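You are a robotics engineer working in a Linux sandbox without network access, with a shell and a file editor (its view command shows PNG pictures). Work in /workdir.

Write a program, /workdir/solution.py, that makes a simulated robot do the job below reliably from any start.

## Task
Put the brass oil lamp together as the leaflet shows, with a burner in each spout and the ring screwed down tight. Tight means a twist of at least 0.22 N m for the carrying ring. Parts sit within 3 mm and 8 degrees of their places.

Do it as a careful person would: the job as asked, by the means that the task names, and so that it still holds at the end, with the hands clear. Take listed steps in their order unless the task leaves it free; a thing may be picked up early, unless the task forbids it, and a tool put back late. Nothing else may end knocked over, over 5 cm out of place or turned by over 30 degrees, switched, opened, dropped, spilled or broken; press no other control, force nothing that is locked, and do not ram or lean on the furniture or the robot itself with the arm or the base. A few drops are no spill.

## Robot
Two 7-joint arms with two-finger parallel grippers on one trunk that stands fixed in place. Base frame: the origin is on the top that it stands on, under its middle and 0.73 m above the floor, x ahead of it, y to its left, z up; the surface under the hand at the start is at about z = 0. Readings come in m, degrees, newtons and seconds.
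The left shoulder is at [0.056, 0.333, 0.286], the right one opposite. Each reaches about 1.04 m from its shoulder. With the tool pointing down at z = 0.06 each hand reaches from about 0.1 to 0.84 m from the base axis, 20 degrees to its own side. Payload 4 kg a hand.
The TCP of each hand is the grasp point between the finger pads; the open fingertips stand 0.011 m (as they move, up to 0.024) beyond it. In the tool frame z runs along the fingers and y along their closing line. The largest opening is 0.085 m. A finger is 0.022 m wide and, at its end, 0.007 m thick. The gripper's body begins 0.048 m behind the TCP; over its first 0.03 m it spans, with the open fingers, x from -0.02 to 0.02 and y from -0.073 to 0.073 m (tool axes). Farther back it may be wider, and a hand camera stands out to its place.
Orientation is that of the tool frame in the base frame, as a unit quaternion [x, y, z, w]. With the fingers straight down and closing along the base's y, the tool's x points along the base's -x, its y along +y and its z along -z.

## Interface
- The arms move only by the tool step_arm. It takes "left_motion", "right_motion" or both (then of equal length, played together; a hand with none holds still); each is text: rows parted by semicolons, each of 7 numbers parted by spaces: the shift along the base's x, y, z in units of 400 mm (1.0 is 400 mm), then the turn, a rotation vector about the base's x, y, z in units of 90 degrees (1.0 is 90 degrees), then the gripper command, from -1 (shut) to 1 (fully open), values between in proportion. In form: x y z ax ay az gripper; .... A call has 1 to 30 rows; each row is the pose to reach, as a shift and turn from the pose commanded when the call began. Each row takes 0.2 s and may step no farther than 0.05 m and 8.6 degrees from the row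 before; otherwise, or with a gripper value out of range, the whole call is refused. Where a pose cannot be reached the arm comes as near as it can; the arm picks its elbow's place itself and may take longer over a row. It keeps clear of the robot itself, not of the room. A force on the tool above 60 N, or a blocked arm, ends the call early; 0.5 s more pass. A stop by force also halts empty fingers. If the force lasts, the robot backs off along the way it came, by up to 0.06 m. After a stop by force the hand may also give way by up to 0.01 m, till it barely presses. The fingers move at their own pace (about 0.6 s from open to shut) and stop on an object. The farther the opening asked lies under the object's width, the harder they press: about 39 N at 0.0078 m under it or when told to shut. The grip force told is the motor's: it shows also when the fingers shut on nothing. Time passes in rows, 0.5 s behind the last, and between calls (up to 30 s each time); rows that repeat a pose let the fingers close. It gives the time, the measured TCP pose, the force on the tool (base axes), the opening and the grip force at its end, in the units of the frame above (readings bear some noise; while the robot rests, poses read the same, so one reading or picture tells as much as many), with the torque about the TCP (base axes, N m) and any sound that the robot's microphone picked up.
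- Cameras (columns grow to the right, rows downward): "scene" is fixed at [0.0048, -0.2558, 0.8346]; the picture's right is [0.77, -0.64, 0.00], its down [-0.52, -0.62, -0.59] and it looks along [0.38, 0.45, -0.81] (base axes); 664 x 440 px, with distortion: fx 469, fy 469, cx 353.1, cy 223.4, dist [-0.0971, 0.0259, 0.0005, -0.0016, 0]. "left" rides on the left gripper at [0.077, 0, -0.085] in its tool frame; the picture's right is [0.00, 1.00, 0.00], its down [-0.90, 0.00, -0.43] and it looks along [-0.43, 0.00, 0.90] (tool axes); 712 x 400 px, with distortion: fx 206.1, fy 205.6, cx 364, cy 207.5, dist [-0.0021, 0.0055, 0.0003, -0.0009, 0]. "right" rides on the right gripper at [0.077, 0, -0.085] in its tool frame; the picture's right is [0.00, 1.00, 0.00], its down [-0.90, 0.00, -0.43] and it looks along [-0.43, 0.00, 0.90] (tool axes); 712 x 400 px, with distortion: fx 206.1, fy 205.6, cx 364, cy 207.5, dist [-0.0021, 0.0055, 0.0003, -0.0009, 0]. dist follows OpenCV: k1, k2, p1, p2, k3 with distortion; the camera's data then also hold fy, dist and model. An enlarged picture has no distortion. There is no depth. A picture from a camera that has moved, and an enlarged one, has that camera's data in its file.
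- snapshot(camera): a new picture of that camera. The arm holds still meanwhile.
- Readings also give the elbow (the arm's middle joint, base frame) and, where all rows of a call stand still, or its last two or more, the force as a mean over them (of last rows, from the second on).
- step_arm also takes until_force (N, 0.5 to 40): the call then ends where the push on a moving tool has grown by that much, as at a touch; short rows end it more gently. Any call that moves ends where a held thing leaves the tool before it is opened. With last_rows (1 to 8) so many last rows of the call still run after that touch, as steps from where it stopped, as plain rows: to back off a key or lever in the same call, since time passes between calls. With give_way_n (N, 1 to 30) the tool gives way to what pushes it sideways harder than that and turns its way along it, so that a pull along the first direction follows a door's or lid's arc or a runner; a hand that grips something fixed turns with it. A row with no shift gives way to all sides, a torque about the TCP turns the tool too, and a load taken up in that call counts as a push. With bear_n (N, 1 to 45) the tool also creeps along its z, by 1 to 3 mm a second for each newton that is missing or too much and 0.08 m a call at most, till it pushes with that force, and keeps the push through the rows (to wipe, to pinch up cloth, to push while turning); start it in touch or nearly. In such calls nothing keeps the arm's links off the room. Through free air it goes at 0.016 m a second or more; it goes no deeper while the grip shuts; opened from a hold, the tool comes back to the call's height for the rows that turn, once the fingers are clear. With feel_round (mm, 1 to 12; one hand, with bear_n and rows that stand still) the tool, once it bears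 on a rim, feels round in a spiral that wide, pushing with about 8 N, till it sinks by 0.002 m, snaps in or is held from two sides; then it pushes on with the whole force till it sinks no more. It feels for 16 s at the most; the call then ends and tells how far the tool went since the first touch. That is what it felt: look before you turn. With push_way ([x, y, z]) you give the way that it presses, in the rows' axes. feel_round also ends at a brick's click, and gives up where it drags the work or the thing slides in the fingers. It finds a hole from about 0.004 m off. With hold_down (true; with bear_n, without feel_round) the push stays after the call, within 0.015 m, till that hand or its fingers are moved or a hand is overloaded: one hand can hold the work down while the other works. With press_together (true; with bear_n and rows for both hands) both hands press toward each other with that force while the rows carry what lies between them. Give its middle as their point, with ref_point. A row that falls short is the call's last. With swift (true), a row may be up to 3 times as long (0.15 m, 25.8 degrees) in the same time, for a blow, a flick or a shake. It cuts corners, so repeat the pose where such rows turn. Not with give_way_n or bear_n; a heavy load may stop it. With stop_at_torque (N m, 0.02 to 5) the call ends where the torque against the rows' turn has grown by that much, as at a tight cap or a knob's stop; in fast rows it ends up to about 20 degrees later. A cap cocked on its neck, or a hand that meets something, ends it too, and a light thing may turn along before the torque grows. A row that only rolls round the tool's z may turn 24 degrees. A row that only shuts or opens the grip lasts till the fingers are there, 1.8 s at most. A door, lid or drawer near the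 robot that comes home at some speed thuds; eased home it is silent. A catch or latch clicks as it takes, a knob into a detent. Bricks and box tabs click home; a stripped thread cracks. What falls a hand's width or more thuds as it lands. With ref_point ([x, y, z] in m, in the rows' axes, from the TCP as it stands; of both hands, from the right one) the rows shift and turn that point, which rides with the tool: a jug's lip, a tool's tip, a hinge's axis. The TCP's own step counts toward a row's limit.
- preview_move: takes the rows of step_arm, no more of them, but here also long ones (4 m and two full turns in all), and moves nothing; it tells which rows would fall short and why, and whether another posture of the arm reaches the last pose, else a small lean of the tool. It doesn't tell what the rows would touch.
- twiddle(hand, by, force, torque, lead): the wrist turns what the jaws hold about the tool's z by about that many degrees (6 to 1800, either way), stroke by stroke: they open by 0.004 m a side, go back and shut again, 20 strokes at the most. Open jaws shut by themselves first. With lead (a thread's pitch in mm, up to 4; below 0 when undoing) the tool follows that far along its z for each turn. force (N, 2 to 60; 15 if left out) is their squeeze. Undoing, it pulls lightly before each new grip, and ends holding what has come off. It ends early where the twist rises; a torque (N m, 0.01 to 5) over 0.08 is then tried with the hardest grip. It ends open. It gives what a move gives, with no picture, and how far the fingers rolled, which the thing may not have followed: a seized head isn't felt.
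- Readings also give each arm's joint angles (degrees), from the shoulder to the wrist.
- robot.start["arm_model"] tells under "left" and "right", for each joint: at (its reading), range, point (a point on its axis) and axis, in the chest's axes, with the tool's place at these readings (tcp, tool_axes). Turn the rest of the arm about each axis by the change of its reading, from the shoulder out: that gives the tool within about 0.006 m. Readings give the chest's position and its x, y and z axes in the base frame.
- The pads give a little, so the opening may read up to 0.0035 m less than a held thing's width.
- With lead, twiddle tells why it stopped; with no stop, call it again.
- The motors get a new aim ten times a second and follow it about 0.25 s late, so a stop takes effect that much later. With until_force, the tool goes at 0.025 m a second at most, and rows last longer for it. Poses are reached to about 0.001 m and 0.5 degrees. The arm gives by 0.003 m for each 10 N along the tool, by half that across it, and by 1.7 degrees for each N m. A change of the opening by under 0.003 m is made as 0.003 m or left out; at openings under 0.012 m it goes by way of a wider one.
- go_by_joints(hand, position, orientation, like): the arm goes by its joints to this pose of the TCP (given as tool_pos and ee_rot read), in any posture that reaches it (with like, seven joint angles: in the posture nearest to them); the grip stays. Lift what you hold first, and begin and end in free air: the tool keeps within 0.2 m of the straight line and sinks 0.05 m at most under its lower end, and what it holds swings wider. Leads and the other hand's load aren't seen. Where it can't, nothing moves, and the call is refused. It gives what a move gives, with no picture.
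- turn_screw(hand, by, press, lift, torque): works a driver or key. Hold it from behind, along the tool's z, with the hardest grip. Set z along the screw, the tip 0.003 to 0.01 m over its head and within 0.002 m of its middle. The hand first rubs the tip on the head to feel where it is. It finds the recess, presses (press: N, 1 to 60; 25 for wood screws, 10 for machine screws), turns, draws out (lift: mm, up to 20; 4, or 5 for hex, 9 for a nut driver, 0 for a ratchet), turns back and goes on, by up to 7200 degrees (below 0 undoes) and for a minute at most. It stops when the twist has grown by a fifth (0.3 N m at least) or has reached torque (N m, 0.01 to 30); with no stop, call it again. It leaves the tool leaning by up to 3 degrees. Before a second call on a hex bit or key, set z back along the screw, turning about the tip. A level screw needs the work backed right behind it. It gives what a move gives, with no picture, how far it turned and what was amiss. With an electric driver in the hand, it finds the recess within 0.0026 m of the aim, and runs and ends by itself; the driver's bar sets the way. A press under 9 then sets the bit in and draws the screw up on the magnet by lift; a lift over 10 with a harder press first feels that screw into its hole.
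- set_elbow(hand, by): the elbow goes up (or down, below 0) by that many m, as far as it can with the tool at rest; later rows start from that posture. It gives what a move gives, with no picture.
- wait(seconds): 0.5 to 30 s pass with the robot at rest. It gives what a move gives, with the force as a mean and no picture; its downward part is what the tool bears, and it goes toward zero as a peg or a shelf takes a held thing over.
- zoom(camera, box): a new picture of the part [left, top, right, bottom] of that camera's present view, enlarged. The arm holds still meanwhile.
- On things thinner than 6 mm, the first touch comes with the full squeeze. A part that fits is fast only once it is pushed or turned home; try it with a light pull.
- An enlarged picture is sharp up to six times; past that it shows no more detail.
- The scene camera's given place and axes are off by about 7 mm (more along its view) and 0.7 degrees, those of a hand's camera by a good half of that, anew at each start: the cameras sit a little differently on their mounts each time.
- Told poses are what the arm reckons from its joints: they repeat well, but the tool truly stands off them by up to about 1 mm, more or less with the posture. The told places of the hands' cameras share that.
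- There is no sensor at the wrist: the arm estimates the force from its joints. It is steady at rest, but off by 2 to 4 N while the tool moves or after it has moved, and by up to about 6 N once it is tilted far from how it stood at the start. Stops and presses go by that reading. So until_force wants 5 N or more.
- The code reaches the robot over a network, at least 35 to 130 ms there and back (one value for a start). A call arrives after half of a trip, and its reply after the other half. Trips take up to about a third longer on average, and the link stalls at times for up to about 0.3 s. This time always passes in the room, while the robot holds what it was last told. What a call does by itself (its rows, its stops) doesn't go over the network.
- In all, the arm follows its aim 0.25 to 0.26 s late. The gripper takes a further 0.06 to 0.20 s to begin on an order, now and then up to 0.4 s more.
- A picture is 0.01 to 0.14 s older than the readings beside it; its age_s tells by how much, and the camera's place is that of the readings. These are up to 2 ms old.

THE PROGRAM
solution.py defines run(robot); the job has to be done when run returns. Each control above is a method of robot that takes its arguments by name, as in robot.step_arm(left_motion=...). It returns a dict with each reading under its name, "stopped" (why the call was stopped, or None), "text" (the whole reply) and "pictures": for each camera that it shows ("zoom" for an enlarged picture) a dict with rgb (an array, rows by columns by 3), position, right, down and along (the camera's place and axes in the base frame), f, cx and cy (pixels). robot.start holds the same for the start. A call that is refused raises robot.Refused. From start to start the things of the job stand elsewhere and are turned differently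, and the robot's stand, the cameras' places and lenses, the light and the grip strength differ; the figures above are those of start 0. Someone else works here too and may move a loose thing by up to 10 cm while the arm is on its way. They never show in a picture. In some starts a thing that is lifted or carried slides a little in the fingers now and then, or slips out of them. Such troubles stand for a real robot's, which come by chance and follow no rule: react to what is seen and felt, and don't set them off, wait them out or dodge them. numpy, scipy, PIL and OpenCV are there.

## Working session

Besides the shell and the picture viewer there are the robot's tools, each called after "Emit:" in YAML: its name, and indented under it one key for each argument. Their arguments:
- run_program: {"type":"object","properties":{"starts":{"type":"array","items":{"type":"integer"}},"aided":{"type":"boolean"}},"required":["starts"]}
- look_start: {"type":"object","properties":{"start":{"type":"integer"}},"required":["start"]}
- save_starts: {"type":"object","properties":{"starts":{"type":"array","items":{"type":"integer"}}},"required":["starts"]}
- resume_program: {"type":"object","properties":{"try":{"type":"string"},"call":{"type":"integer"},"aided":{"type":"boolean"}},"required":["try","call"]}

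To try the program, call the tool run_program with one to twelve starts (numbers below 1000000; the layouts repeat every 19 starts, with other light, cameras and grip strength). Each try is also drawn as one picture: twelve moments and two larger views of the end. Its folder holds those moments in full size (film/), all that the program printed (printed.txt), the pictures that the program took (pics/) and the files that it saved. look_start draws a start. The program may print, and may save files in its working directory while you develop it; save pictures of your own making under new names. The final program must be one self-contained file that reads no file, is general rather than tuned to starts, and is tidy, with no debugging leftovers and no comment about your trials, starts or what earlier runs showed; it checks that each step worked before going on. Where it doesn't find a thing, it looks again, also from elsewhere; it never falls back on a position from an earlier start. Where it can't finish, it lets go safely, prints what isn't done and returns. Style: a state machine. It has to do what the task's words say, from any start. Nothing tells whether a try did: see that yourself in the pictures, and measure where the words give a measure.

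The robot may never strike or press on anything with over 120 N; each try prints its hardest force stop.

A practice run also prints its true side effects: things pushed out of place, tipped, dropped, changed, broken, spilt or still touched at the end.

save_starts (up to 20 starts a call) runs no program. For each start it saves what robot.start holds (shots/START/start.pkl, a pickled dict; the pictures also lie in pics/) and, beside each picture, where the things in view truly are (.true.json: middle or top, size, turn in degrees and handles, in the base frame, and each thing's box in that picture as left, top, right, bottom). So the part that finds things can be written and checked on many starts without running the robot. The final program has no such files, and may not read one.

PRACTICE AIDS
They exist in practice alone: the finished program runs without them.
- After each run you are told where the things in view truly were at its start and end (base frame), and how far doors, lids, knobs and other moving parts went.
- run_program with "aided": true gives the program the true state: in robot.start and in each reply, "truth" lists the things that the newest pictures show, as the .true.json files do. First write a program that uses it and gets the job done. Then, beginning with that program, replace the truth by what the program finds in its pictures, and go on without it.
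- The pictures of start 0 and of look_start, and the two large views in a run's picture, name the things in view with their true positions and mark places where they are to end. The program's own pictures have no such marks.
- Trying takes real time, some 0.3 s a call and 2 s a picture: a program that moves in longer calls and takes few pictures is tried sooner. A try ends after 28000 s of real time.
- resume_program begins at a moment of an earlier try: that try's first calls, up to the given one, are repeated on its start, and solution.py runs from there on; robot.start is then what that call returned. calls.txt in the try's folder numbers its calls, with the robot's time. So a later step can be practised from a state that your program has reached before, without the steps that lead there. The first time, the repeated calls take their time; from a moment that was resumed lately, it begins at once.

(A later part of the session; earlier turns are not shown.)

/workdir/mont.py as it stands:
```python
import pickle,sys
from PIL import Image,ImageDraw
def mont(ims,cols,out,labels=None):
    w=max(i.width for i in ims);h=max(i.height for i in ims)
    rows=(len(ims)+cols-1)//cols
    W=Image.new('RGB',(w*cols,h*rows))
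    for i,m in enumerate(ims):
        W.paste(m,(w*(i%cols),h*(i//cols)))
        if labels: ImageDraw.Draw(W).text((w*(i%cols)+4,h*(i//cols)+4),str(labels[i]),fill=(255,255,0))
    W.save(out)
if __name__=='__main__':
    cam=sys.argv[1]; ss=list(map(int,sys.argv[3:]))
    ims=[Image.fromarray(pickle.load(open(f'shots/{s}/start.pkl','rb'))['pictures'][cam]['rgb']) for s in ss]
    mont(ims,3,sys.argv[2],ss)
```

```bash
cd /workdir && cat src/m5_grips.py src/m2_models.py
```

```text
# ---------------------------------------------------------------- choosing a grip

PLAY = 7 * MM
RELEASE = 5 * MM
STAND_OFF = 0.07
LIFT = 0.035


@dataclass
class Hold:
    """A stretch of a part that the pads can squeeze (mm): its ends, the closing direction and the width.

    With straight, the fingers have to come along the part's axis.
    """
    start: tuple
    end: tuple
    across: tuple
    width: float
    cost: float = 0.0
    straight: bool = False

    def grips(self, tilt, flip, depth, side):
        """Tool poses in the part's frame, with the stretch's middle that deep between the pads and that far aside."""
        across = unit(np.array(self.across, float))
        down = np.array([1.0, 0.0, 0.0]) if across[2] else -UP
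        frame = pose(np.add(self.start, self.end) * MM / 2, np.c_[np.cross(across, down), across, down])
        grips = frame @ turns("y", tilt) @ turns("z", 180 * flip)
        grips[:, :3, 3] += side[:, None] * grips[:, :3, 0] + (depth[:, None] - fingertip(self.width * MM)) * grips[:, :3, 2]
        return grips

    def covered(self, grips):
        """Share of the stretch that lies well between the pads."""
        points = (np.linspace(self.start, self.end, 9) * MM - grips[:, None, :3, 3]) @ grips[:, :3, :3]
        depth = fingertip(self.width * MM) - points[..., 2]
        return ramp(np.minimum(np.minimum(depth, 0.037 - depth), 0.011 - np.abs(points[..., 0])), 0, 4 * MM).mean(1)


HOLDS = {
    FONT: [Hold((0, 0, 14), (0, 0, 31), (1, 1, 0), 52)],
    BURNER: [Hold((0, 0, 15), (0, 0, 26), (0, 1, 0), 16), Hold((0, 0, 17), (0, 0, 17), (0, 0, 1), 34, 3)],
    DOME: [Hold((0, 0, 20), (0, 0, 33), (0, 1, 0), 24), Hold((-6, 0, 20), (6, 0, 20), (0, 0, 1), 40, 3)],
    SHADE: [Hold((0, 0, 4), (0, 0, 24), (0, 1, 0), 26), Hold((63.6, 0, 27), (63.6, 0, 43), (1, 0, 0), 2, 2),
            Hold((0, -8, 12), (0, 8, 12), (0, 0, 1), 24, 3)],
    RING: [Hold((0, -4, 42), (0, 4, 42), (1, 0, 0), 43), Hold((0, -4, 31.5), (0, 4, 31.5), (0, 0, 1), 63, 3),
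           Hold((0, 0, 6), (0, 0, 19), (1, 0, 0), 19, 3), Hold((0, 0, 46), (0, 0, 63), (0, 1, 0), 8, 3)],
}
SCREW_HOLD = Hold((0, 0, 46), (0, 0, 63), (0, 1, 0), 8, straight=True)


def spins(angles, folds):
    """Turns about z by the nearest angles at which a thing with so many folds repeats."""
    return turns("z", np.round(angles * folds / 360) * 360 / folds if folds else angles)


@dataclass
class Seat:
    """Where a part is to go.  entry: how far above that it first meets its guide.

    folds: at how many turns about the vertical it may sit (0: at any).
    """
    pose: np.ndarray
    entry: float = 0.0
    folds: int = 0

    def spun(self, angles):
        return pose(self.pose[:3, 3]) @ spins(angles, self.folds) @ pose(axes=self.pose[:3, :3])


@dataclass
class Plan:
    """How to move a part: by which hand and hold, the tool's pose on the part, from where and to where."""
    cost: float
    hand: str
    hold: Hold
    grip: np.ndarray
    origin: np.ndarray
    seat: Seat

    @property
    def pinch(self):
        """Where the pads bear on the part, in its frame."""
        return np.add(self.hold.start, self.hold.end) * MM / 2


def wary_balls(width, rough):
    """The gripper, swollen the more the farther from its tips.  With rough, only its outermost corners."""
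    width = min(width, WIDEST)
    balls = gripper_balls(width).copy()
    balls[:, 3] += 0.05 * (fingertip(width) - balls[:, 2])
    if not rough:
        return balls
    ways = unit(np.array([(x, y, z) for x in (-1, 1) for y in (-1, 1) for z in (-1, 0.5, 1.2, 5)]))
    tips = (balls[:, 3] < 2 * MM) & (np.abs(balls[:, 0]) > 9 * MM)
    return balls[np.union1d((ways @ balls[:, :3].T + balls[:, 3]).argmax(1), np.flatnonzero(tips))]


def gap(tools, width, bodies, rough=False):
    """How near the gripper comes to anything at this opening."""
    return clearance(tools, wary_balls(width, rough), bodies, 6 * MM)


def gap_at_seat(tools, width, entry, bodies):
    """The same on the way down to a seat and, opened, on the way back."""
    return np.min([gap(tools @ pose((0, 0, -back)), width + 2 * RELEASE, bodies) for back in (0, 0.025, 0.06)]
                  + [gap(pose(UP * rise) @ tools, width, bodies) for rise in np.arange(0, entry + 0.03, 0.022)], axis=0)


def gap_cost(gaps):
    return 5 * ramp(gaps, 4.5 * MM, 0) ** 2 + 30 * np.sqrt(np.maximum(1 - gaps / MM, 0))


class GripSearch:
    """Random search for a grip by one hold that suits both the part's present place and its seat.

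    A candidate is a row of tilt, flip, depth, side, the spin at the part and the spin at the seat.
    """

    def __init__(self, part, hold, seat, others, arms):
        self.part, self.hold, self.seat, self.arms = part, hold, seat, arms
        self.others = [body for body in others if body is not part]

    def poses(self, rows):
        """The grips before and after their spin, and the part at its seat."""
        bare = self.hold.grips(*rows[:, :4].T)
        return bare, spins(rows[:, 4], self.part.model.folds) @ bare, self.seat.spun(rows[:, 5])

    def gaps(self, picks, places, rough):
        """How near the gripper comes to anything, at the part and at the seat."""
        width = self.hold.width * MM
        at_part = [gap(picks, width + 2 * PLAY, self.others, rough), gap(picks, width, self.others, rough),
                   gap(picks, width + 2 * RELEASE, [self.part], rough)]
        if rough:
            return np.array([np.min(at_part, axis=0), gap(places, width, self.others, rough)])
        at_part += [gap(picks @ pose((0, 0, -back)), width + 2 * PLAY, [*self.others, self.part]) for back in (0.025, 0.06)]
        at_part += [gap(pose(UP * rise) @ picks, width, self.others) for rise in (LIFT / 2, LIFT)]
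        return np.array([np.min(at_part, axis=0), gap_at_seat(places, width, self.seat.entry, self.others)])

    def costs(self, rows, rough):
        """Cost of each candidate for each hand."""
        bare, grips, seats = self.poses(rows)
        ends = np.array([self.part.pose @ grips, seats @ grips])
        leans, covered = np.degrees(np.arccos(np.clip(-ends[:, :, 2, 2], -1, 1))), self.hold.covered(bare)
        gaps = self.gaps(*ends, rough)
        costs = (self.hold.cost + 12 * (1 - covered) ** 2 + 60 * ramp(covered, 0.4, 0) + (rows[:, 3] / 0.011) ** 2
                 + 1.5 * ramp(-ends[1, :, 2, 0], 0.3, 0.9) + (np.square(leans / 60) + 30 * ramp(leans, 86, 110)).sum(0)
                 + gap_cost(gaps).sum(0))
        if rough:
            return costs[None]
        return np.array([costs + (arm.reluctance(ends) + np.minimum(strain_along(hand, ends[:, :, None]).min(-1), 30)).sum(0)
                         for hand, arm in self.arms.items()])

    def evolve(self, rows, keeps, rough, rng):
        """Keeps the best of several kinds and varies them, a few times over; gives rows and costs, the best first."""
        steps = [0, 0, 3 * MM, 0, 25, 50] if self.hold.straight else [10, 0, 3 * MM, 3 * MM, 25, 50]
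        costs = self.costs(rows, rough).min(0)
        for keep, spread in zip(keeps, np.geomspace(1, 0.3, len(keeps))):
            kinds = np.c_[rows[:, 0] // 45, rows[:, 1], rows[:, 4:] % 360 // 90]
            order = varied_best(-costs, kinds, 4)[:keep]
            young = np.repeat(rows[order], 6, axis=0)
            young += rng.normal(size=young.shape) * (rng.random(young.shape) < 0.5) * spread * steps
            rows, costs = np.concatenate([rows[order], young]), np.r_[costs[order], self.costs(young, rough).min(0)]
        order = varied_best(-costs, np.c_[rows[:, 1], rows[:, [0, 4, 5]] % 360 // (15, 45, 45)], 4)
        return rows[order], costs[order]

    def best(self, limit, rng):
        """The best plan, if it costs less than the limit."""
        rows = rng.uniform([-180, 0, 0, -0.01, 0, 0], [180, 2, 0.02, 0.01, 360, 360], (4000, 6))
        rows[:, 1] //= 1
        rows[:, [0, 3]] *= not self.hold.straight
        rows, costs = self.evolve(rows, (200, 200, 200, 200, 200), True, rng)
        if costs[0] > limit + 3:
            return None
        rows, costs = self.evolve(rows[:200], (24, 18, 12, 8, 5), False, rng)
        _, (grip,), (seat,) = self.poses(rows[:1])
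        hand = HANDS[self.costs(rows[:1], False).argmin()]
        log("   grip", self.part.model.name, self.hold.width, "cost %.1f" % costs[0], hand, "gap", self.gaps((self.part.pose @ grip)[None], (seat @ grip)[None], False).ravel() * 1e3, np.round(rows[0] * [1, 1, 1e3, 1e3, 1, 1]), "cover %.2f" % self.hold.covered(self.poses(rows[:1])[0])[0])
        plan = Plan(costs[0], hand, self.hold, grip, self.part.pose, Seat(seat, self.seat.entry, self.seat.folds))
        return plan if plan.cost < limit else None


def plan_move(part, holds, seats, others, arms, limit, rng):
    """A cheap way to bring the part to one of the seats, or None if all cost more than the limit."""
    best = None
    for hold in holds:
        for seat in seats:
            if best is None or best.cost > hold.cost + 9:
                best = GripSearch(part, hold, seat, others, arms).best(best.cost if best else limit, rng) or best
    return best


def ranked_seats(arm, seats, others, wrist=None):
    """The seats, each at a few spins that suit the part as it is held, with their costs; the best first.

    wrist: the angle that the last joint should be near.
    """
    options = []
    for rank, seat in enumerate(seats):
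        angles = np.arange(0, 360, 360 / (seat.folds or 48))
        poses = seat.spun(angles)
        tools = poses @ inverse(arm.held.pose)
        strain = strain_along(arm.hand, np.stack([pose(UP * (seat.entry + 0.03)) @ tools, tools], 1))
        joints = postures(arm.hand, tools)[0]
        if wrist is not None:
            strain = strain + np.abs(joints[..., 6] * JOINT_SIGNS[arm.hand][6] - wrist) / 15
        costs = (strain + np.abs(joints - arm.reading("joint angles"))[..., 3:].sum(-1) / 120).min(1) + 0.4 * rank
        costs += gap_cost(gap_at_seat(tools, max(arm.held_width, 0), seat.entry, others) + MM)
        options += [(Seat(poses[k], seat.entry, seat.folds), costs[k]) for k in varied_best(-costs, angles[:, None] // 45, 30)[:3]]
    return sorted(options, key=lambda option: option[1])


# ---------------------------------------------------------------- the things of the job (mm)

QUARTERS = [turn("z", 90 * k) for k in range(4)]
HALVES = QUARTERS[::2]

SHAPES = dict(
    foot=[(0, 0), (62, 0), (62, 5), (52, 6), (47, 16), (18, 31), (10, 41), (15, 44.5), (9, 50), (17, 68), (10, 88), (16, 93), (16, 100), (4, 100), (4, 207), (3.8, 207.3), (3.8, 220.5), (3.2, 222), (0, 222)],
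    font=[(4.5, 0), (14.5, 0), (15, 3), (26, 12.7), (26, 31.4), (23.8, 37), (19, 40.5), (22, 43), (22, 46), (4.5, 46)],
    arm=[(24, 11), (47.5, 13.4), (59, 17.7), (59, 28), (24, 28)],
    spout=[(0, 15), (4.5, 15), (9.5, 20.5), (9.5, 34), (6, 34), (5, 32.5), (5, 22), (0, 22)],
    burner=[(0, 0), (2.7, 0), (4.5, 2.6), (4.5, 10), (8, 10), (8, 12.3), (7, 13), (7, 23.6), (8, 24.6), (8, 26.3), (2.8, 28), (0, 28)],
    dome=[(4.5, 0), (23, 0), (23, 1.5), (18.3, 9.6), (8, 15), (12, 20), (12, 33), (8, 37), (11, 40), (4.5, 40)],
    hub=[(4.5, 0), (13, 0), (13, 2.5), (12, 3.5), (12, 19), (13, 20), (13, 24), (4.5, 24)],
    shield=[(0, 1), (16, 8.2), (24, 27), (24, 45), (10, 42), (0, 48), (-10, 42), (-24, 45), (-24, 27), (-16, 8.2)],
    socket=[(4.2, 0), (11, 0), (11, 4), (9, 6), (9, 19), (4.6, 23.4), (0, 24), (0, 16), (4.2, 16)],
    loop=[(13, -4), (21, -4), (21, 4), (13, 4)],
    branch=[(10, 12), (30, 7), (46.4, 17.6), (63.5, 17.6)],
    fontx=[(5, 66.5)], shadex=[(0.8, 63.6), (2.5, 0)], ringx=[(42, 0)],
)


def build(s):
    path = [(x, 0, z) for x, z in s["branch"]]
    return dict(
        foot=Model("foot", [Solid(s["foot"])], 0, stands=True),
        font=Model("font", [Solid(s["font"])] + [Solid(s["arm"], s["fontx"][0][0], q) for q in QUARTERS]
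                   + [Solid(s["spout"], None, q @ pose((s["fontx"][0][1] * MM, 0, 0))) for q in QUARTERS], 4),
        burner=Model("burner", [Solid(s["burner"]), bar((0, 0, 27.5), (0, 0, 34), 2.7, seen=False)], 0, 0.5 * MM),
        dome=Model("dome", [Solid(s["dome"])], 0),
        shade=Model("shade holder", [Solid(s["hub"])]
                    + [Solid(s["shield"], s["shadex"][0][0], h @ pose((s["shadex"][0][1] * MM, 0, 0)) @ turn("z", 90)) for h in HALVES]
                    + [bar(a, b, s["shadex"][1][0], h) for h in HALVES for a, b in zip(path, path[1:])], 2),
        ring=Model("ring", [Solid(s["socket"]), Solid(s["loop"], None, pose((0, 0, s["ringx"][0][0] * MM)) @ turn("x", 90))], 2))



M = build(SHAPES)
FOOT, FONT, BURNER, DOME, SHADE, RING = M.values()

# Each part's height on the foot (a burner's: on the font), and how far it slides on to get there, in m.
ROD_TOP, THREAD_LENGTH, SPOUT_REACH = 0.222, 0.015, 0.0665
STACK = {part: (height, ROD_TOP - height) for part, height in ((FONT, 0.1), (DOME, 0.146), (SHADE, 0.186), (RING, 0.21))}
STACK[BURNER] = (0.024, 0.01)


def board(name, pegs):
    return Model(name, [block((-125, 125), (-80, 80), (0, 16))]
                 + [bar((x, y, 15), (x, y, 26), 3.2, seen=False) for x, y in pegs], 2, 3 * MM, "wood", True)


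BURNER_BOARD = board("burner board", [(60, 0), (-70, -50)])
PEGGED_BOARD = board("pegged board", [(85, 0), (-30, 0)])
LEAFLET = Model("leaflet", [Solid([(-96, 0), (-93, 0), (55, 263), (52, 265)], 210),
                            Solid([(-90, 0), (96, 0), (96, 4), (54, 255)], 208, seen=False)], 1, 4 * MM, "paper", True,
                beside=np.array([(-110, y, 0) for y in range(-210, 211, 35)]
                                + [(-96 + 0.56 * z, y, z) for y in (-228, 228) for z in range(0, 160, 30)]) * MM)
MAST = Body(Model("mast", [bar((0, 0, 0), (0, 0, 100), 52), block((-40, 35), (-100, 100), (70, 130)),
                           bar((0, 0, 0), (0, 0, 900), 30)], gap=20 * MM), np.eye(4))
PEDESTALS = [Body(Model("arm", [bar((0, 0, 0), (0, 0, 220), 49), bar((0, 0, 180), (0, 0, 335), 75)], gap=20 * MM),
                  pose((0.06, y, 0))) for y in (-0.33, 0.33)]
LIMB = Model("limb", [bar((0, 0, -50), (0, 0, 400), 75)], gap=20 * MM)
ANYTHING = Body(Model("anything", [block((100, 800), (-600, 600), (0, 270))], gap=50 * MM), np.eye(4))
ROOM = Model("room", [bar((0, 0, -300), (0, 0, 0), 170)], gap=50 * MM)
```

```bash
cd /workdir && cat src/m1_geometry.py; cat mk.sh ed.py lg
```

```text
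"""Assembles the brass oil lamp: font, four burners, dome, shade holder, carrying ring.

Every part has a small solid model.  The models are matched to enlarged pictures of the hand
cameras to find the parts, and they serve to plan grips and paths that touch nothing else.
The job itself is the state machine at the end of this file.
"""
from contextlib import suppress
from dataclasses import dataclass
from enum import Enum
from functools import cache

import cv2
import numpy as np
from scipy import ndimage
from scipy.spatial.transform import Rotation

MM = 0.001
UP = np.array([0.0, 0.0, 1.0])
HANDS = ("left", "right")


# ---------------------------------------------------------------- poses

def pose(place=(0, 0, 0), axes=None):
    out = np.eye(4)
    out[:3, 3] = place
    if axes is not None:
        out[:3, :3] = axes
    return out


def turn(axis, degrees):
    """Pose that turns about 'x', 'y' or 'z'."""
    return pose(axes=Rotation.from_euler(axis, degrees, degrees=True).as_matrix())


def turns(axis, degrees):
    """Like turn, for many angles."""
    out = np.tile(np.eye(4), (len(degrees), 1, 1))
    out[:, :3, :3] = Rotation.from_euler(axis, np.reshape(degrees, (-1, 1)), degrees=True).as_matrix()
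    return out


def twist(step):
    """Pose of a small step: three shifts, then a rotation vector."""
    return pose(step[:3], Rotation.from_rotvec(step[3:]).as_matrix())


def step_of(frame):
    return np.r_[frame[:3, 3], Rotation.from_matrix(frame[:3, :3]).as_rotvec()]


def inverse(frame):
    return pose(-frame[:3, :3].T @ frame[:3, 3], frame[:3, :3].T)


def carry(frame, points):
    return np.asarray(points) @ frame[:3, :3].T + frame[:3, 3]


def shifted(frame, by):
    return pose(frame[:3, 3] + by, frame[:3, :3])


def unit(vectors):
    return vectors / np.maximum(np.linalg.norm(vectors, axis=-1, keepdims=True), 1e-12)


def apart(a, b):
    """Distance in m and angle in degrees between two poses."""
    angle = Rotation.from_matrix(a[:3, :3] @ b[:3, :3].T).magnitude()
    return np.linalg.norm(a[:3, 3] - b[:3, 3]), np.degrees(angle)


def tilt_of(frame):
    return np.degrees(np.arccos(np.clip(frame[2, 2], -1, 1)))


def yaw_of(frame):
    return np.degrees(np.arctan2(frame[1, 0], frame[0, 0]))


def least_turn(a, b):
    """Rotation matrix that takes direction a to direction b the shortest way."""
    return Rotation.align_vectors([b], [a])[0].as_matrix()


def adjoint(frame):
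    """Takes a small step given in the frame to the same step in its parent frame."""
    axes = frame[:3, :3]
    return np.block([[axes, np.cross(frame[:3, 3], axes.T).T], [np.zeros((3, 3)), axes]])


# ---------------------------------------------------------------- solids

class Solid:
    """A flat outline (mm, anticlockwise), spun about z or, with half, drawn out along y."""

    def __init__(self, outline, half=None, frame=None, seen=True):
        self.outline = np.array(outline, float) * MM
        self.half = None if half is None else half * MM
        self.frame = np.eye(4) if frame is None else frame
        self.back = inverse(self.frame)
        self.seen = seen
        low, high = self.outline.min(0), self.outline.max(0)
        if half is None:
            self.box = np.array([[-high[0], -high[0], low[1]], [high[0], high[0], high[1]]])
        else:
            self.box = np.array([[low[0], -self.half, low[1]], [high[0], self.half, high[1]]])
        self.cell = max(0.15 * MM, np.sqrt(np.prod(high - low) / 3e5))
        self.corner = low - 2 * self.cell
        self.table = self._tabulate(np.ceil((high - low) / self.cell).astype(int) + 5)

    def _sides(self):
        sides = zip(self.outline, np.roll(self.outline, -1, 0))
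        return [(a, b) for a, b in sides if self.half is not None or a[0] > 0 or b[0] > 0]

    def _tabulate(self, shape):
        grid = self.corner + np.moveaxis(np.indices(shape), 0, -1) * self.cell
        if self.half is None:
            grid[..., 0] = np.abs(grid[..., 0])
        nearest, inside = np.full(shape, np.inf), np.zeros(shape, bool)
        for a, b in self._sides():
            along = np.clip((grid - a) @ (b - a) / ((b - a) @ (b - a)), 0, 1)
            nearest = np.minimum(nearest, np.linalg.norm(grid - a - along[..., None] * (b - a), axis=-1))
            if a[1] != b[1]:
                crossing = a[0] + (grid[..., 1] - a[1]) * (b[0] - a[0]) / (b[1] - a[1])
                inside ^= ((a[1] > grid[..., 1]) != (b[1] > grid[..., 1])) & (grid[..., 0] < crossing)
        return np.where(inside, -nearest, nearest)

    def own_distance(self, points):
        """Signed distance of points given in the solid's own frame."""
        x, y, z = points[..., 0], points[..., 1], points[..., 2]
        u = ((np.hypot(x, y) if self.half is None else x) - self.corner[0]) / self.cell
        v = (z - self.corner[1]) / self.cell
        i = np.clip(u, 0, self.table.shape[0] - 1)
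        j = np.clip(v, 0, self.table.shape[1] - 1)
        flat = self.table[(i + 0.5).astype(int), (j + 0.5).astype(int)]
        flat = np.where(flat > 0, np.hypot(flat, np.hypot(u - i, v - j) * self.cell), flat)
        if self.half is None:
            return flat
        side = np.abs(y) - self.half
        return np.where((flat > 0) & (side > 0), np.hypot(flat, side), np.maximum(flat, side))

    def distance(self, points):
        return self.own_distance(carry(self.back, points))

    def hides(self, points, eye):
        """Which points lie inside or, seen from the eye, behind this solid."""
        points, eye = carry(self.back, points), carry(self.back, eye)
        rays = eye - points
        rays[rays == 0] = 1e-12
        cuts = (self.box[:, None] - points) / rays
        first, last = np.maximum(cuts.min(0).max(1), 0), np.minimum(cuts.max(0).min(1), 1)
        near = np.flatnonzero(first < last)
        steps = first[near, None] + (last - first)[near, None] * np.linspace(0, 1, 32) ** 1.5
        hidden = np.zeros(len(points), bool)
        walked = points[near, None] + steps[..., None] * rays[near, None]
        hidden[near] = (self.own_distance(walked) < -0.25 * MM).any(1)
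        return hidden

    def pieces(self):
        """Sets of points whose convex hulls make up the solid."""
        if self.half is not None:
            return [carry(self.frame, [(x, y, z) for x, z in self.outline for y in (-self.half, self.half)])]
        angles = np.linspace(0, 2 * np.pi, 24, endpoint=False)
        return [carry(self.frame, [(r * np.cos(a), r * np.sin(a), z) for r, z in side for a in angles])
                for side in self._sides()]

    def skin(self, gap):
        """Points all over the surface."""
        points = self.edges(gap)[:, 0]
        if self.half is None:
            return points
        lines = [np.linspace(low, high, int((high - low) / gap) + 2) for low, high in self.box.T]
        grid = np.stack(np.meshgrid(*lines), -1).reshape(-1, 3)
        depth = self.own_distance(grid)
        return np.concatenate([points, carry(self.frame, grid[(depth <= 0.1 * MM) & (depth > -gap / 2)])])

    def edges(self, gap):
        """Samples of all possible edges: point, tangent and the normals of the faces on both sides."""
        ends = np.roll(self.outline, -1, 0)
        normals = unit((ends - self.outline)[:, ::-1] * [1, -1])
        found = []
        for a, b, before, normal in zip(self.outline, ends, np.roll(normals, 1, 0), normals):
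            count = max(1, round(np.linalg.norm(b - a) / gap))
            line = a + (np.arange(count)[:, None] + 0.5) / count * (b - a)
            make = self._spun_edges if self.half is None else self._drawn_edges
            found += make(a, line, unit(b - a), before, normal, gap)
        found = np.concatenate([np.stack(np.broadcast_arrays(*f), -2).reshape(-1, 4, 3) for f in found])
        found = found @ self.frame[:3, :3].T
        found[:, 0] += self.frame[:3, 3]
        return found

    @staticmethod
    def _spun_edges(corner, line, way, before, normal, gap):
        if line[:, 0].max() == 0:
            return []
        count = max(24, round(2 * np.pi * max(corner[0], line[-1, 0]) / gap))
        angles, half = np.arange(count) * 2 * np.pi / count, np.pi / count

        def spin(flat, at):
            r, z = np.moveaxis(np.asarray(flat), -1, 0)[..., None]
            return np.stack(np.broadcast_arrays(r * np.cos(at), r * np.sin(at), z), -1)

        found = [(spin(line, angles), spin(way, angles), spin(normal, angles - half), spin(normal, angles + half))]
        if corner[0] > 0:
            found.append((spin(corner, angles), spin((1, 0), angles + np.pi / 2),
                          spin(before, angles), spin(normal, angles)))
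        return found

    def _drawn_edges(self, corner, line, way, before, normal, gap):
        across = np.array([0.0, 1.0, 0.0])
        count = max(1, round(2 * self.half / gap))
        depths = ((np.arange(count)[:, None] + 0.5) / count * 2 - 1) * self.half
        corner, line, way, before, normal = (np.insert(f, 1, 0, axis=-1) for f in (corner, line, way, before, normal))
        return [(corner + depths * across, across, before, normal)] + [
            (line + side * self.half * across, way, normal, side * across) for side in (-1, 1)]


def block(x, y, z, frame=None, seen=True):
    """Box between the given bounds (mm)."""
    middle = pose((0, (y[0] + y[1]) / 2 * MM, 0))
    return Solid([(x[0], z[0]), (x[1], z[0]), (x[1], z[1]), (x[0], z[1])], abs(y[1] - y[0]) / 2,
                 middle if frame is None else frame @ middle, seen)


def bar(start, end, radius, frame=None, seen=True):
    """Round bar between two points (mm)."""
    way = np.subtract(end, start, dtype=float)
    length = np.linalg.norm(way)
    own = pose(np.multiply(start, MM), least_turn(UP, way))
    return Solid([(0, 0), (radius, 0), (radius, length), (0, length)], None,
                 own if frame is None else frame @ own, seen)


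class Model:
    """A rigid thing made of solids.  folds: how often it repeats about its z (0: it is round)."""

    def __init__(self, name, solids, folds=1, gap=0.8 * MM, stuff="brass", stands=False, beside=None):
        self.name, self.solids, self.folds, self.stuff, self.stands = name, solids, folds, stuff, stands
        self.beside = beside
        edges = np.concatenate([solid.edges(gap) for solid in solids if solid.seen])
        self.edges = edges[self.distance(edges[:, 0]) > -0.3 * MM]
        skin = np.concatenate([solid.skin(2 * gap) for solid in solids if solid.seen])
        skin = skin[self.distance(skin) > -0.3 * MM]
        self.sparse = skin[thinned(skin, 5 * gap)]
        corners = np.concatenate([piece for solid in solids for piece in solid.pieces()])
        self.middle = (corners.min(0) + corners.max(0)) / 2
        self.radius = np.linalg.norm(corners - self.middle, axis=1).max()

    def distance(self, points):
        return np.min([solid.distance(points) for solid in self.solids], axis=0)

    def hides(self, points, eye):
        return np.any([solid.hides(points, eye) for solid in self.solids], axis=0)


def thinned(points, cell):
    """Indices of one point for each cell of a grid."""
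    return np.unique(np.floor(points / cell).astype(int), axis=0, return_index=True)[1]


@dataclass(eq=False)
class Body:
    """A model at a pose."""
    model: Model
    pose: np.ndarray

    @property
    def middle(self):
        return carry(self.pose, self.model.middle)

    @property
    def lowest(self):
        return carry(self.pose, self.model.sparse)[:, 2].min()

    def distance(self, points):
        return self.model.distance(carry(inverse(self.pose), points))

    def hides(self, points, eye):
        back = inverse(self.pose)
        return self.model.hides(carry(back, points), carry(back, eye))
#!/bin/sh
./build.sh; cat lib.py src/main_dev.py > solution.py; python3 -c "import ast;ast.parse(open('solution.py').read())"
def sub(path, old, new, count=1):
    p='src/'+path if not path.startswith('src') else path
    import glob
    p=glob.glob(p+'*')[0]
    s=open(p).read()
    assert s.count(old)>=1, (p, old)
    assert count!=1 or s.count(old)==1, (p, 'many', old)
    open(p,'w').write(s.replace(old,new))
def between(path, first, last, new):
    """replaces from first up to (not including) last"""
    import glob
    p=glob.glob('src/'+path+'*')[0]; s=open(p).read()
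    a=s.index(first); b=len(s) if last is None else s.index(last,a+1)
    open(p,'w').write(s[:a]+new+s[b:])
def thru(path, first, last, new):
    """replaces from first up to and including last"""
    import glob
    p=glob.glob('src/'+path+'*')[0]; s=open(p).read()
    a=s.index(first); b=s.index(last,a)+len(last)
    open(p,'w').write(s[:a]+new+s[b:])
#!/bin/sh
# lg RUN [grep-v pattern]
d=$(ls -d runs/$1* | tail -1); grep -v -E "${2:-travel|== PLAN|at grip|stopped: touch|  grip }" $d/log.txt | sed 's/np.float64//g; s/  */ /g' | cut -c1-${W:-170}
```

```bash
cd /workdir && grep -h refused runs/034_*/log.txt | cut -c1-260 | sort -k5 | uniq -f4 -c | head; echo; for s in 6 0; do echo "--- $s"; grep -E "TROUBLE|plan |seated|on lamp|found|slip\?|doubt|lost" runs/034_start$s/log.txt | sed 's/np.float64//g; s/  */ /g' | cut -c1-130; done
```

```text
      8  255.3  330 151    refused: it found no way there; nothing moved

--- 6
 85.6 83 53 found font [368.7 396.22 35.69] 0
 85.6 85 53 found shade holder [ 323.58 -177.71 23.42] 0
 85.6 87 53 found dome [530.58 427.56 26. ] 30
 85.6 89 53 found ring [390.31 -62.46 24.61] 98
 85.6 92 53 found burner [336.98 50.43 7.83] 109
 85.6 94 53 found burner [341.63 -60.6 24.02] 0
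 85.6 96 53 found burner [225.5 -98.53 18.17] 1
 85.6 98 53 found burner [281.62 27.3 17.89] 1
 105.2 114 58 plan font True left 0.8 [377.96 157.96 99.49] 0
 157.8 185 84 seated font 0.90 [-0.55 0.05 -0.95] 0.2 deg
 168.2 225 92 plan burner False left 3.2 [163. 20. 8.03] 90
 236.3 288 110 slip? 0.83 0.86 shown 0.2
 255.1 309 122 plan burner True left 7.8 [441.51 140.86 124.33] 0
 274.3 329 134 slip? 0.80 0.85 shown 0.3
 279.9 337 136 refused: it found no way there; nothing moved
 279.9 338 137 refused: it found no way there; nothing moved
 297.0 364 147 slip? 0.73 0.83 shown 0.2
 311.1 380 154 seated burner 0.88 [-0.94 0.54 -0.71] 0.1 deg
 331.2 399 164 plan burner True left 1.9 [395.37 221.05 125.32] 0
 356.7 422 177 slip? 0.88 0.89 shown 0.1
 385.3 457 192 seated burner 0.86 [ 0.27 0.03 -0.1 ] 0.0 deg
 396.9 470 200 plan burner True left 1.0 [313.78 174.4 123.3 ] 0
 416.8 488 212 slip? 0.75 0.91 shown 0.6
 433.4 511 222 slip? 0.76 0.91 shown 0.6
 446.4 526 229 seated burner 0.97 [-0.44 -0.01 -0.18] 0.1 deg
 453.9 536 235 plan burner True left 0.5 [359.8 95.17 123.78] 0
 487.0 563 249 slip? 0.85 0.92 shown 0.5
 504.4 589 259 slip? 0.85 0.91 shown 0.5
 515.0 601 264 seated burner 0.92 [-0.16 -0.32 -0.22] 0.0 deg
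 523.7 611 270 plan dome True left 0.1 [377.34 158.15 145.75] 0
 561.5 652 290 slip? 0.28 0.91 shown 0.5
 712.5 989 427 TROUBLE the dome stuck above its seat
 753.4 1050 457 on lamp? font 0.96 0.99 [376.4 159. 99.95] -16
 753.4 1050 457 on lamp? burner 0.38 0.09 [440.66 141.19 123.83] -16
 753.4 1050 457 on lamp? burner 0.93 0.94 [394.4 222.48 123.13] 74
 753.4 1050 457 on lamp? burner 0.85 0.96 [312.9 177.09 123.51] 164
 753.4 1051 457 on lamp? burner 0.93 0.92 [358.87 95.3 123.6 ] -106
 753.4 1051 457 on lamp? dome 0.48 0.31 [377.1 158.63 144.59] 0
 753.4 1054 457 found burner [458.66 223.59 10.03] 172
 781.0 1082 463 TROUBLE the dome had to be put down
 832.5 1123 495 on lamp? font 0.96 0.99 [377. 159.1 99.69] -16
 832.5 1123 495 on lamp? burner 0.29 0.10 [441.49 141.09 123.5 ] -16
 832.5 1123 495 on lamp? burner 0.96 0.95 [394.67 222.3 123.08] 74
 832.5 1123 495 on lamp? burner 0.89 0.93 [313.31 177.18 123.48] 164
 832.5 1123 495 on lamp? burner 0.90 0.91 [359.14 95.16 123.62] -106
 832.5 1124 495 on lamp? dome 0.43 0.32 [376.1 158.57 144.48] -0
 832.5 1125 495 found dome [353.05 540.1 17.34] 0
 832.5 1125 495 found burner [459.4 225.18 8.28] 77
 851.2 1141 504 plan burner True left 8.2 [441.03 141.13 123.66] 0
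 870.5 1157 516 slip? 0.83 0.90 shown 0.3
 886.0 1178 526 slip? 0.85 0.87 shown 0.3
 897.2 1188 531 seated burner 0.86 [-0.34 0.5 -0.54] 0.1 deg
 907.1 1198 537 plan dome True left 0.0 [376.72 156.68 146.72] 0
 962.3 1263 569 seated dome 0.92 [ 0.63 -0.12 -0.21] 0.1 deg
 973.8 1273 574 plan shade holder True right 3.5 [378.5 158.15 185.55] 0
 990.5 1289 584 slip? 0.85 0.86 shown 0.2
1008.1 1314 592 slip? 0.54 0.57 shown 4.4
1031.9 1345 606 seated shade holder 0.90 [-0.14 0.78 -0.65] 6.1 deg
1041.0 1360 614 plan ring False right 9.3 [ 420. -240. 0.] 0
1092.1 1403 640 plan ring True right 2.9 [377.26 158.07 209.63] 0
1138.7 1453 661 slip? 0.58 0.90 shown 5.8
1213.5 1632 725 TROUBLE the right arm did not arrive: out of reach
1255.9 1669 760 on lamp? font 0.96 0.99 [377.87 159.38 99.77] -16
1255.9 1669 760 on lamp? burner 0.92 0.92 [441.4 142.31 123.14] -16
1255.9 1669 760 on lamp? burner 0.33 0.14 [395.92 223.68 123.59] 74
1255.9 1669 760 on lamp? burner 0.80 0.91 [314.77 177.57 123.26] 164
1255.9 1669 760 on lamp? burner 0.96 0.93 [359.59 96.46 123.14] -106
1255.9 1669 760 on lamp? dome 0.89 0.98 [378.74 159.5 145.29] 0
1255.9 1670 760 on lamp? shade holder 0.91 0.95 [378.62 159.55 185.12] 171
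1255.9 1670 760 on lamp? ring 0.96 0.99 [378.46 159.54 214.12] 122
1255.9 1672 760 found burner [461.22 312.8 22.49] 90
1272.3 1686 768 plan burner True left 3.3 [395.95 223.42 123.66] 0
1289.7 1700 780 slip? 0.84 0.86 shown 0.3
1311.0 1726 791 slip? 0.71 0.91 shown 0.8
1321.1 1737 796 seated burner 0.94 [-0.02 0.27 -0.46] 0.2 deg
1517.3 2093 882 on lamp? font 0.98 0.99 [379.57 159.07 99.47] -17
1517.3 2093 882 on lamp? burner 0.88 0.91 [442.81 140.77 123.02] -17
1517.3 2093 882 on lamp? burner 0.87 0.87 [398.5 222.51 123.18] 73
1517.3 2093 882 on lamp? burner 0.86 0.89 [316.24 178.16 123.01] 163
1517.3 2093 882 on lamp? burner 0.93 0.90 [360.03 96.31 122.97] -107
1517.3 2093 882 on lamp? dome 0.87 1.00 [380.12 158.73 145.06] -0
1517.3 2093 882 on lamp? shade holder 0.95 1.00 [379.78 158.6 184.76] 170
1517.3 2094 882 on lamp? ring 0.95 0.99 [380.05 159.08 209.14] 171
--- 0
 80.4 78 52 found font [314.38 383.01 36.49] 0
 80.4 81 52 found shade holder [395.12 -92.31 39.6 ] 0
 80.4 82 52 found dome [503.46 409.02 34.81] 1
 80.4 84 52 found ring [ 301.14 -158.33 14.16] 85
 80.4 86 52 found burner [340.44 -9.92 24.67] 0
 80.4 88 52 found burner [340.46 -61.49 24.8 ] 3
 80.4 89 52 found burner [166.67 -34.41 18.24] 1
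 80.4 92 52 found burner [387.31 25.92 17.74] 2
 102.5 111 58 plan font True left 1.1 [395.52 139.79 101.07] 0
 137.8 160 78 slip? 0.88 0.88 shown 0.3
 200.1 256 128 seated font 0.95 [ 0.17 1.02 -1.31] 0.1 deg
 209.1 269 136 plan burner True left 0.4 [428.56 82.27 124.88] 0
 225.7 287 148 slip? 0.81 0.90 shown 9.5
 241.6 312 158 slip? 0.78 0.90 shown 3.1
 256.1 335 168 slip? 0.83 0.89 shown 0.4
 269.4 351 175 seated burner 0.39 [-1.54 -0.98 -0.69] 0.1 deg
 269.4 351 175 TROUBLE the burner does not sit right
 307.3 393 206 on lamp? font 0.91 0.97 [395.63 140.57 101.38] -60
 307.3 393 206 on lamp? burner 0.16 0.06 [429.64 82.79 124.95] -60
 307.3 393 206 on lamp? burner 0.12 0.14 [452.93 173.9 124.99] 30
 307.3 393 206 on lamp? burner 0.12 0.03 [361.77 198.36 124.86] 120
 307.3 393 206 on lamp? burner 0.24 0.13 [338.17 106.9 125.18] -150
 307.3 393 206 on lamp? dome 0.30 0.19 [394.63 139.24 146.65] -0
 307.3 395 206 found shade holder [422.37 -78.54 39.38] 0
 307.3 398 206 found burner [443.03 32.85 8.42] 89
 323.0 464 214 TROUBLE no way to grip the burner
 384.5 514 244 on lamp? font 0.97 1.00 [395.4 140.27 101.38] -60
 384.5 514 244 on lamp? burner 0.42 0.33 [428.48 82.87 125.21] -60
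 384.5 514 244 on lamp? burner 0.33 0.16 [453.68 174.48 125.28] 30
 384.5 514 244 on lamp? burner 0.40 0.19 [361.28 197.8 125.15] 120
 384.5 514 244 on lamp? burner 0.25 0.11 [337.8 107.07 125.11] -150
 384.5 514 244 on lamp? dome 0.42 0.38 [394.89 139.89 145.61] 0
 395.6 577 252 TROUBLE no way to grip the burner
 465.9 630 283 on lamp? font 0.90 0.98 [395.75 140.59 101.49] -60
 465.9 630 283 on lamp? burner 0.36 0.06 [428.6 83.66 126.17] -60
 465.9 630 283 on lamp? burner 0.22 0.15 [453.16 174.12 125.14] 30
 465.9 630 283 on lamp? burner 0.12 0.03 [361.88 198.15 125.04] 120
 465.9 630 283 on lamp? burner 0.30 0.12 [337.9 106.75 125.67] -150
 465.9 630 283 on lamp? dome 0.36 0.27 [395.46 140.26 147.62] 0
 478.2 686 291 plan burner False right 22.2 [ 403. -260. 8.15] 90
 526.6 720 303 slip? 0.87 0.91 shown 0.3
 534.3 731 307 slip? 0.49 0.80 shown 2.8
 537.9 737 309 slip? 0.87 0.88 shown 1.5
 545.4 744 313 TROUBLE a part slipped out of the right hand
 577.1 776 344 on lamp? font 0.97 1.00 [395.44 140.2 101.2 ] -60
 577.1 776 344 on lamp? burner 0.46 0.31 [428.15 82.8 124.97] -60
 577.1 776 344 on lamp? burner 0.32 0.15 [453.84 174.33 125.01] 30
 577.1 776 344 on lamp? burner 0.41 0.20 [361.31 197.96 124.84] 120
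 577.1 776 344 on lamp? burner 0.29 0.16 [337.91 106.97 124.91] -150
 577.1 776 344 on lamp? dome 0.43 0.34 [394.93 139.98 145.23] 0
 577.1 778 344 found burner [ 424.27 -194.64 9.12] 91
 590.7 789 349 plan burner True right 3.4 [428.86 82.76 125.33] 0
 609.9 807 361 refused: it found no way there; nothing moved
 609.9 807 362 refused: it found no way there; nothing moved
 627.3 832 372 slip? 0.81 0.84 shown 0.2
 638.0 842 377 seated burner 0.85 [-0.16 -0.11 -0.18] 0.8 deg
 650.7 855 385 plan burner True left 2.3 [451.82 176.44 124.21] 0
 675.1 874 398 slip? 0.87 0.92 shown 0.1
 689.5 893 408 slip? 0.87 0.90 shown 0.1
 700.3 904 413 seated burner 0.90 [ 0.28 -0.09 -0.14] 0.0 deg
 710.9 917 421 plan burner True left 0.4 [360.1 197.72 124.82] 0
 729.0 932 433 slip? 0.81 0.92 shown 0.8
 745.7 955 443 slip? 0.76 0.90 shown 1.1
 755.1 964 448 seated burner 0.80 [ 0.15 -0.07 -0.05] 0.0 deg
 764.5 974 456 plan burner True left 0.4 [338.39 105.78 125.57] 0
 787.3 994 469 slip? 0.85 0.90 shown 0.5
 815.2 1028 486 seated burner 0.88 [ 0.43 -0.03 0.03] 0.1 deg
 824.7 1039 492 plan dome True left 0.0 [395.42 141.15 146.56] 0
 934.5 1199 582 seated dome 0.82 [-0.47 0.8 0.12] 0.1 deg
 950.4 1213 591 plan shade holder True right 1.7 [395.41 139.4 186.64] 0
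 967.3 1231 603 slip? 0.78 0.79 shown 0.1
 983.5 1253 611 slip? 0.82 0.83 shown 0.7
1005.5 1282 624 seated shade holder 0.81 [ 0.19 -0.05 -0.74] 0.1 deg
1014.3 1309 632 plan ring False right 5.2 [ 388.62 -240. 9.99] 85
1046.6 1333 642 slip? 0.32 0.76 shown 1.4
1051.4 1341 644 slip? 0.69 0.76 shown 1.6
1064.7 1354 652 plan ring False right 2.7 [ 420. -260. 0.] 0
1087.4 1376 664 slip? 0.85 0.85 shown 0.2
1103.7 1391 674 plan ring True right 1.4 [395.49 139.64 211.32] 0
1137.9 1432 694 slip? 0.86 0.89 shown 3.4
1169.6 1502 718 TROUBLE the right arm did not arrive: out of reach
1204.2 1533 750 on lamp? font 0.96 0.97 [395.25 140.69 100.92] -58
1204.2 1533 750 on lamp? burner 0.74 0.90 [429.96 84.84 124.68] -58
1204.2 1533 750 on lamp? burner 0.93 0.94 [451.69 175.5 124.5 ] 32
1204.2 1533 750 on lamp? burner 0.78 0.91 [360.57 197.05 124.4 ] 122
1204.2 1533 750 on lamp? burner 0.80 0.88 [339.23 105.82 124.45] -148
1204.2 1533 750 on lamp? dome 0.89 1.00 [395.09 140.8 146.15] 0
1204.2 1534 750 on lamp? shade holder 0.90 0.85 [395.09 140.88 186.47] 121
1204.2 1534 750 on lamp? ring 0.97 1.00 [395.42 140.23 215.7 ] 151
1364.0 1824 817 on lamp? font 0.95 1.00 [395.76 140.23 101.33] -59
1364.0 1825 817 on lamp? burner 0.90 0.89 [429.92 84.08 124.92] -59
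1364.0 1825 817 on lamp? burner 0.87 0.89 [452.13 175.05 124.83] 31
1364.0 1825 817 on lamp? burner 0.89 0.92 [360.93 197.1 124.44] 121
1364.0 1825 817 on lamp? burner 0.91 0.91 [339.11 105.7 124.83] -149
1364.0 1825 817 on lamp? dome 0.82 0.98 [395.48 140.21 146.78] -0
1364.0 1825 817 on lamp? shade holder 0.97 0.94 [395.16 139.88 186.67] 121
1364.0 1825 817 on lamp? ring 0.92 0.97 [395.81 139.91 210.89] 167
```

```bash
cd /workdir && grep -B8 -A3 "TROUBLE the right arm did not arrive" runs/034_start12/log.txt | sed 's/np.float64//g; s/  */ /g' | cut -c1-200; cat dev.py; cat /tmp/v2.py; cat tr.py
```

```text
 790.0 992 467 lamp [-0.29 0.29 -0.98] 0.0 deg
 790.0 993 468 in hand ring 0.93 [-0.47 0.15 -0.25] mm [ 0.04 -0.32 0.04] deg 0.0079
 790.0 993 468 == INSERT
 797.8 1003 472 stopped: touch [396.27 125.62 282.36] [-2.2 -0.3 -0.7] 0.0079
 797.8 1003 472 lower -2.0 -> 5.7 [-0.37 -0.27] [-2.2 -0.3 -0.7] [-0.05 -0.14 -0.07]
 797.8 1003 472 == SCREW
 801.0 1012 473 turned 70 total 70 z 282.1 wrist -50 [-0.3 -3.2 12.6] [-0.25 0.33 -0.03] 0.0079
 801.0 1012 473 == SCREW
 804.3 1016 475 TROUBLE the right arm did not arrive: out of reach
 804.3 1016 475 == RECOVER
 808.8 1019 477 == SURVEY
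 811.8 1021 478 travel right 9 0 0.1 [-7. -8. -4. 93. -1. 95. 3.] miss 2 None
from lib import *
import pickle
from PIL import Image
from mont import mont
np.set_printoptions(precision=2,suppress=True,linewidth=170)
def load(run):
    V=pickle.load(open(f"runs/{run}/views.pkl","rb"))
    for v in V:
        if v["rgb"].ndim<3: v["rgb"]=cv2.imdecode(v["rgb"],1)
    return V
def draw(view,bodies,z=1,others=()):
    im=cv2.resize(view.rgb.astype('u1'),None,fx=z,fy=z,interpolation=cv2.INTER_CUBIC)
    for b in bodies:
        e=visible_edges(view,b,[o for o in [*bodies,*others] if o is not b])
        for p,o in zip(e[1],e[3]): cv2.circle(im,tuple(np.round(((p+0.5)*z-0.5)*16).astype(int)),12,(255,0,0) if o else (0,80,255),-1,cv2.LINE_AA,4)
    return Image.fromarray(im)
NAMES={'lamp foot':'foot','lamp font':'font','wick burner':'burner','font dome':'dome','shade holder':'shade','carrying ring':'ring'}
def truth_of(v,key,near=None):
    c=[t for t in v['truth'] if NAMES.get(t['name'])==key]
    if near is not None: c.sort(key=lambda t:np.linalg.norm(np.array(t['centre'])-near))
    return c[0]
def guess(model,t,views,reach=4*MM,verbose=False):
    """pose from truth (centre,tilt) by trying tilt directions"""
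    best=None
    for az in (range(0,360,20) if t['tilt']>3 else [0]):
      for spin in ([0] if model.folds==0 else range(0,360//model.folds,30) if t['tilt']>3 else [t['yaw']]):
        T=turn('z',az)@turn('y',t['tilt'])@turn('z',spin);T[:3,3]=np.array(t['centre'])-T[:3,:3]@model.middle
        b=Body(model,T);pts=carry(T,model.sparse);s=0
        for v in views:
            p=v.project(pts);ok=v.shows(p);p=p[ok].astype(int);s+=cv2.GaussianBlur(v.masks['brass'],(0,0),5)[p[:,1],p[:,0]].sum()
        best=(best or [])+[(s,b)]
    best.sort(key=lambda x:-x[0])
    r=[fit_pose(views,b,reach) for s,b in best[:4]]
    return max(r,key=lambda x:x[1])

def views_of(V,mounts=None,casts=None,doubt=0.2*MM):
    casts=casts or {}
    return [View(v,(mounts or {}).get(v['hand'],np.eye(4)),casts.get(v['hand'],(-0.12,0.12)),doubt) for v in V]
def calibrated(V,M):
    mounts={};casts={}
    for h in HANDS:
        P=[v for v in V if v['hand']==h and v['name']=='pano'];C=[v for v in V if v['hand']==h and v['name']=='cal']
        if not C: continue
        casts[h]=table_hue((P or C)[0]['rgb']);t=truth_of(C[0],'foot')['centre']
        mounts[h]=fit_mount(views_of(C,None,casts),Body(M['foot'],pose((*t[:2],0))))[0]
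    return mounts,casts

import lib
def sets(runs,key):
    """(views, body, others) for each closely viewed thing of this kind"""
    out=[]
    for run in runs:
        V=load(run)
        for tag in sorted({v['name'] for v in V if v['name'].endswith(M[key].name) and v['name'][0].isdigit()}):
            P=[v for v in V if v['name']==tag]
            vs=[]
            for v in P:
                w=View(v,v['mount'],v['cast'],0.4*MM);w.blockers=[Hand(v['tool'],v['width'])];vs.append(w)
            models={m.name:m for m in [*M.values(),BURNER_BOARD,PEGGED_BOARD,LEAFLET]}
            bodies=[Body(models[n],T) for n,T in V[-1]['bodies'] if n in models]
            aim=vs[-1].eye+unit(vs[-1].rays(vs[-1].size/2))*0.2
            b=min((b for b in bodies if b.model is M[key]),key=lambda b:sum(np.linalg.norm(w.project(b.middle)-w.size/2) for w in vs))
            out.append([vs,b,[o for o in bodies if o is not b],run,truth_of(V[0],key,b.middle) if any(NAMES.get(t['name'])==key for t in V[0]['truth']) else None])
    return out
def crop(view,b,size=330,others=(),over=True):
    c=view.project(b.middle);r=b.model.radius*view.scale(b.middle)*1.15;z=size/(2*r)
    im=draw(view,[b] if over else [],z,others)
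    x,y=(c+0.5)*z
    return im.crop((int(x-size/2),int(y-size/2),int(x+size/2),int(y+size/2)))
RUNS=['017_start0','017_start3','017_start4','017_start16']
def mark(run,call,state):
    blob,t,r=pickle.load(open(f'runs/{run}/marks.pkl','rb'))[call,state]
    j=restore(blob);j.cell.readings=r;j.views=[];return j
def view_of(v,doubt=0.2*MM):
    w=View(v,v['mount'],v['cast'],doubt);w.blockers=[Hand(v['tool'],v['width'])]
    if v['held']: w.blockers.append(Body(MODELS[v['held'][0]],v['held'][1]))
    return w
def bodies_of(v): return [Body(MODELS[n],T) for n,T in v['bodies'] if n in MODELS]
def sheet(ims,cols,path='/tmp/a.png'):
    ims=[np.array(i) for i in ims];h=max(i.shape[0] for i in ims);w=max(i.shape[1] for i in ims)
    out=np.zeros((h*(-(-len(ims)//cols)),w*cols,3),'u1')
    for k,i in enumerate(ims): out[k//cols*h:k//cols*h+i.shape[0],k%cols*w:k%cols*w+i.shape[1]]=i
    Image.fromarray(out).save(path)
from dev import *
import sys,glob
inv={v:k for k,v in dict(foot='foot',font='font',burner='burner',dome='dome',shade='shade holder',ring='ring').items()}
for run in sys.argv[1:]:
    V=pickle.load(open(f'runs/{run}/views.pkl','rb'));last=None;out=[]
    for k,v in enumerate(V):
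        if v['held'] and v['truth']:
            b=Body(MODELS[v['held'][0]],v['held'][1]);c=[t for t in v['truth'] if NAMES.get(t['name'])==inv[b.model.name]]
            if not c: continue
            t=min(c,key=lambda t:np.linalg.norm(np.array(t['centre'])-b.middle));d=(np.array(t['centre'])-b.middle)*1e3;dt=t['tilt']-tilt_of(b.pose)
            key=(v['time']//40,b.model.name,int(dt//2))
            if (abs(dt)>3 or np.abs(d).max()>3) and key!=last: out.append('%d:%s t=%d %s dtilt %.0f d=%s'%(k,b.model.name,v['time'],v['name'],dt,d.round()));last=key
    print(run,*out,sep='\n   ')
import pickle,sys
V=pickle.load(open(f'runs/{sys.argv[1]}/views.pkl','rb'));key=sys.argv[2];t0,t1=map(float,sys.argv[3:5]);last=None
for k,v in enumerate(V):
    if not t0<=v['time']<=t1: continue
    s=' '.join('%s/%d'%(','.join('%d'%(c*1e3) for c in t['centre']),t['tilt']) for t in v['truth'] or [] if key in t['name'] and 'board' not in t['name'])
    if s!=last: print(k,v['time'],v['name'],v['hand'][0],'held' if v['held'] else '',s)
    last=s
```

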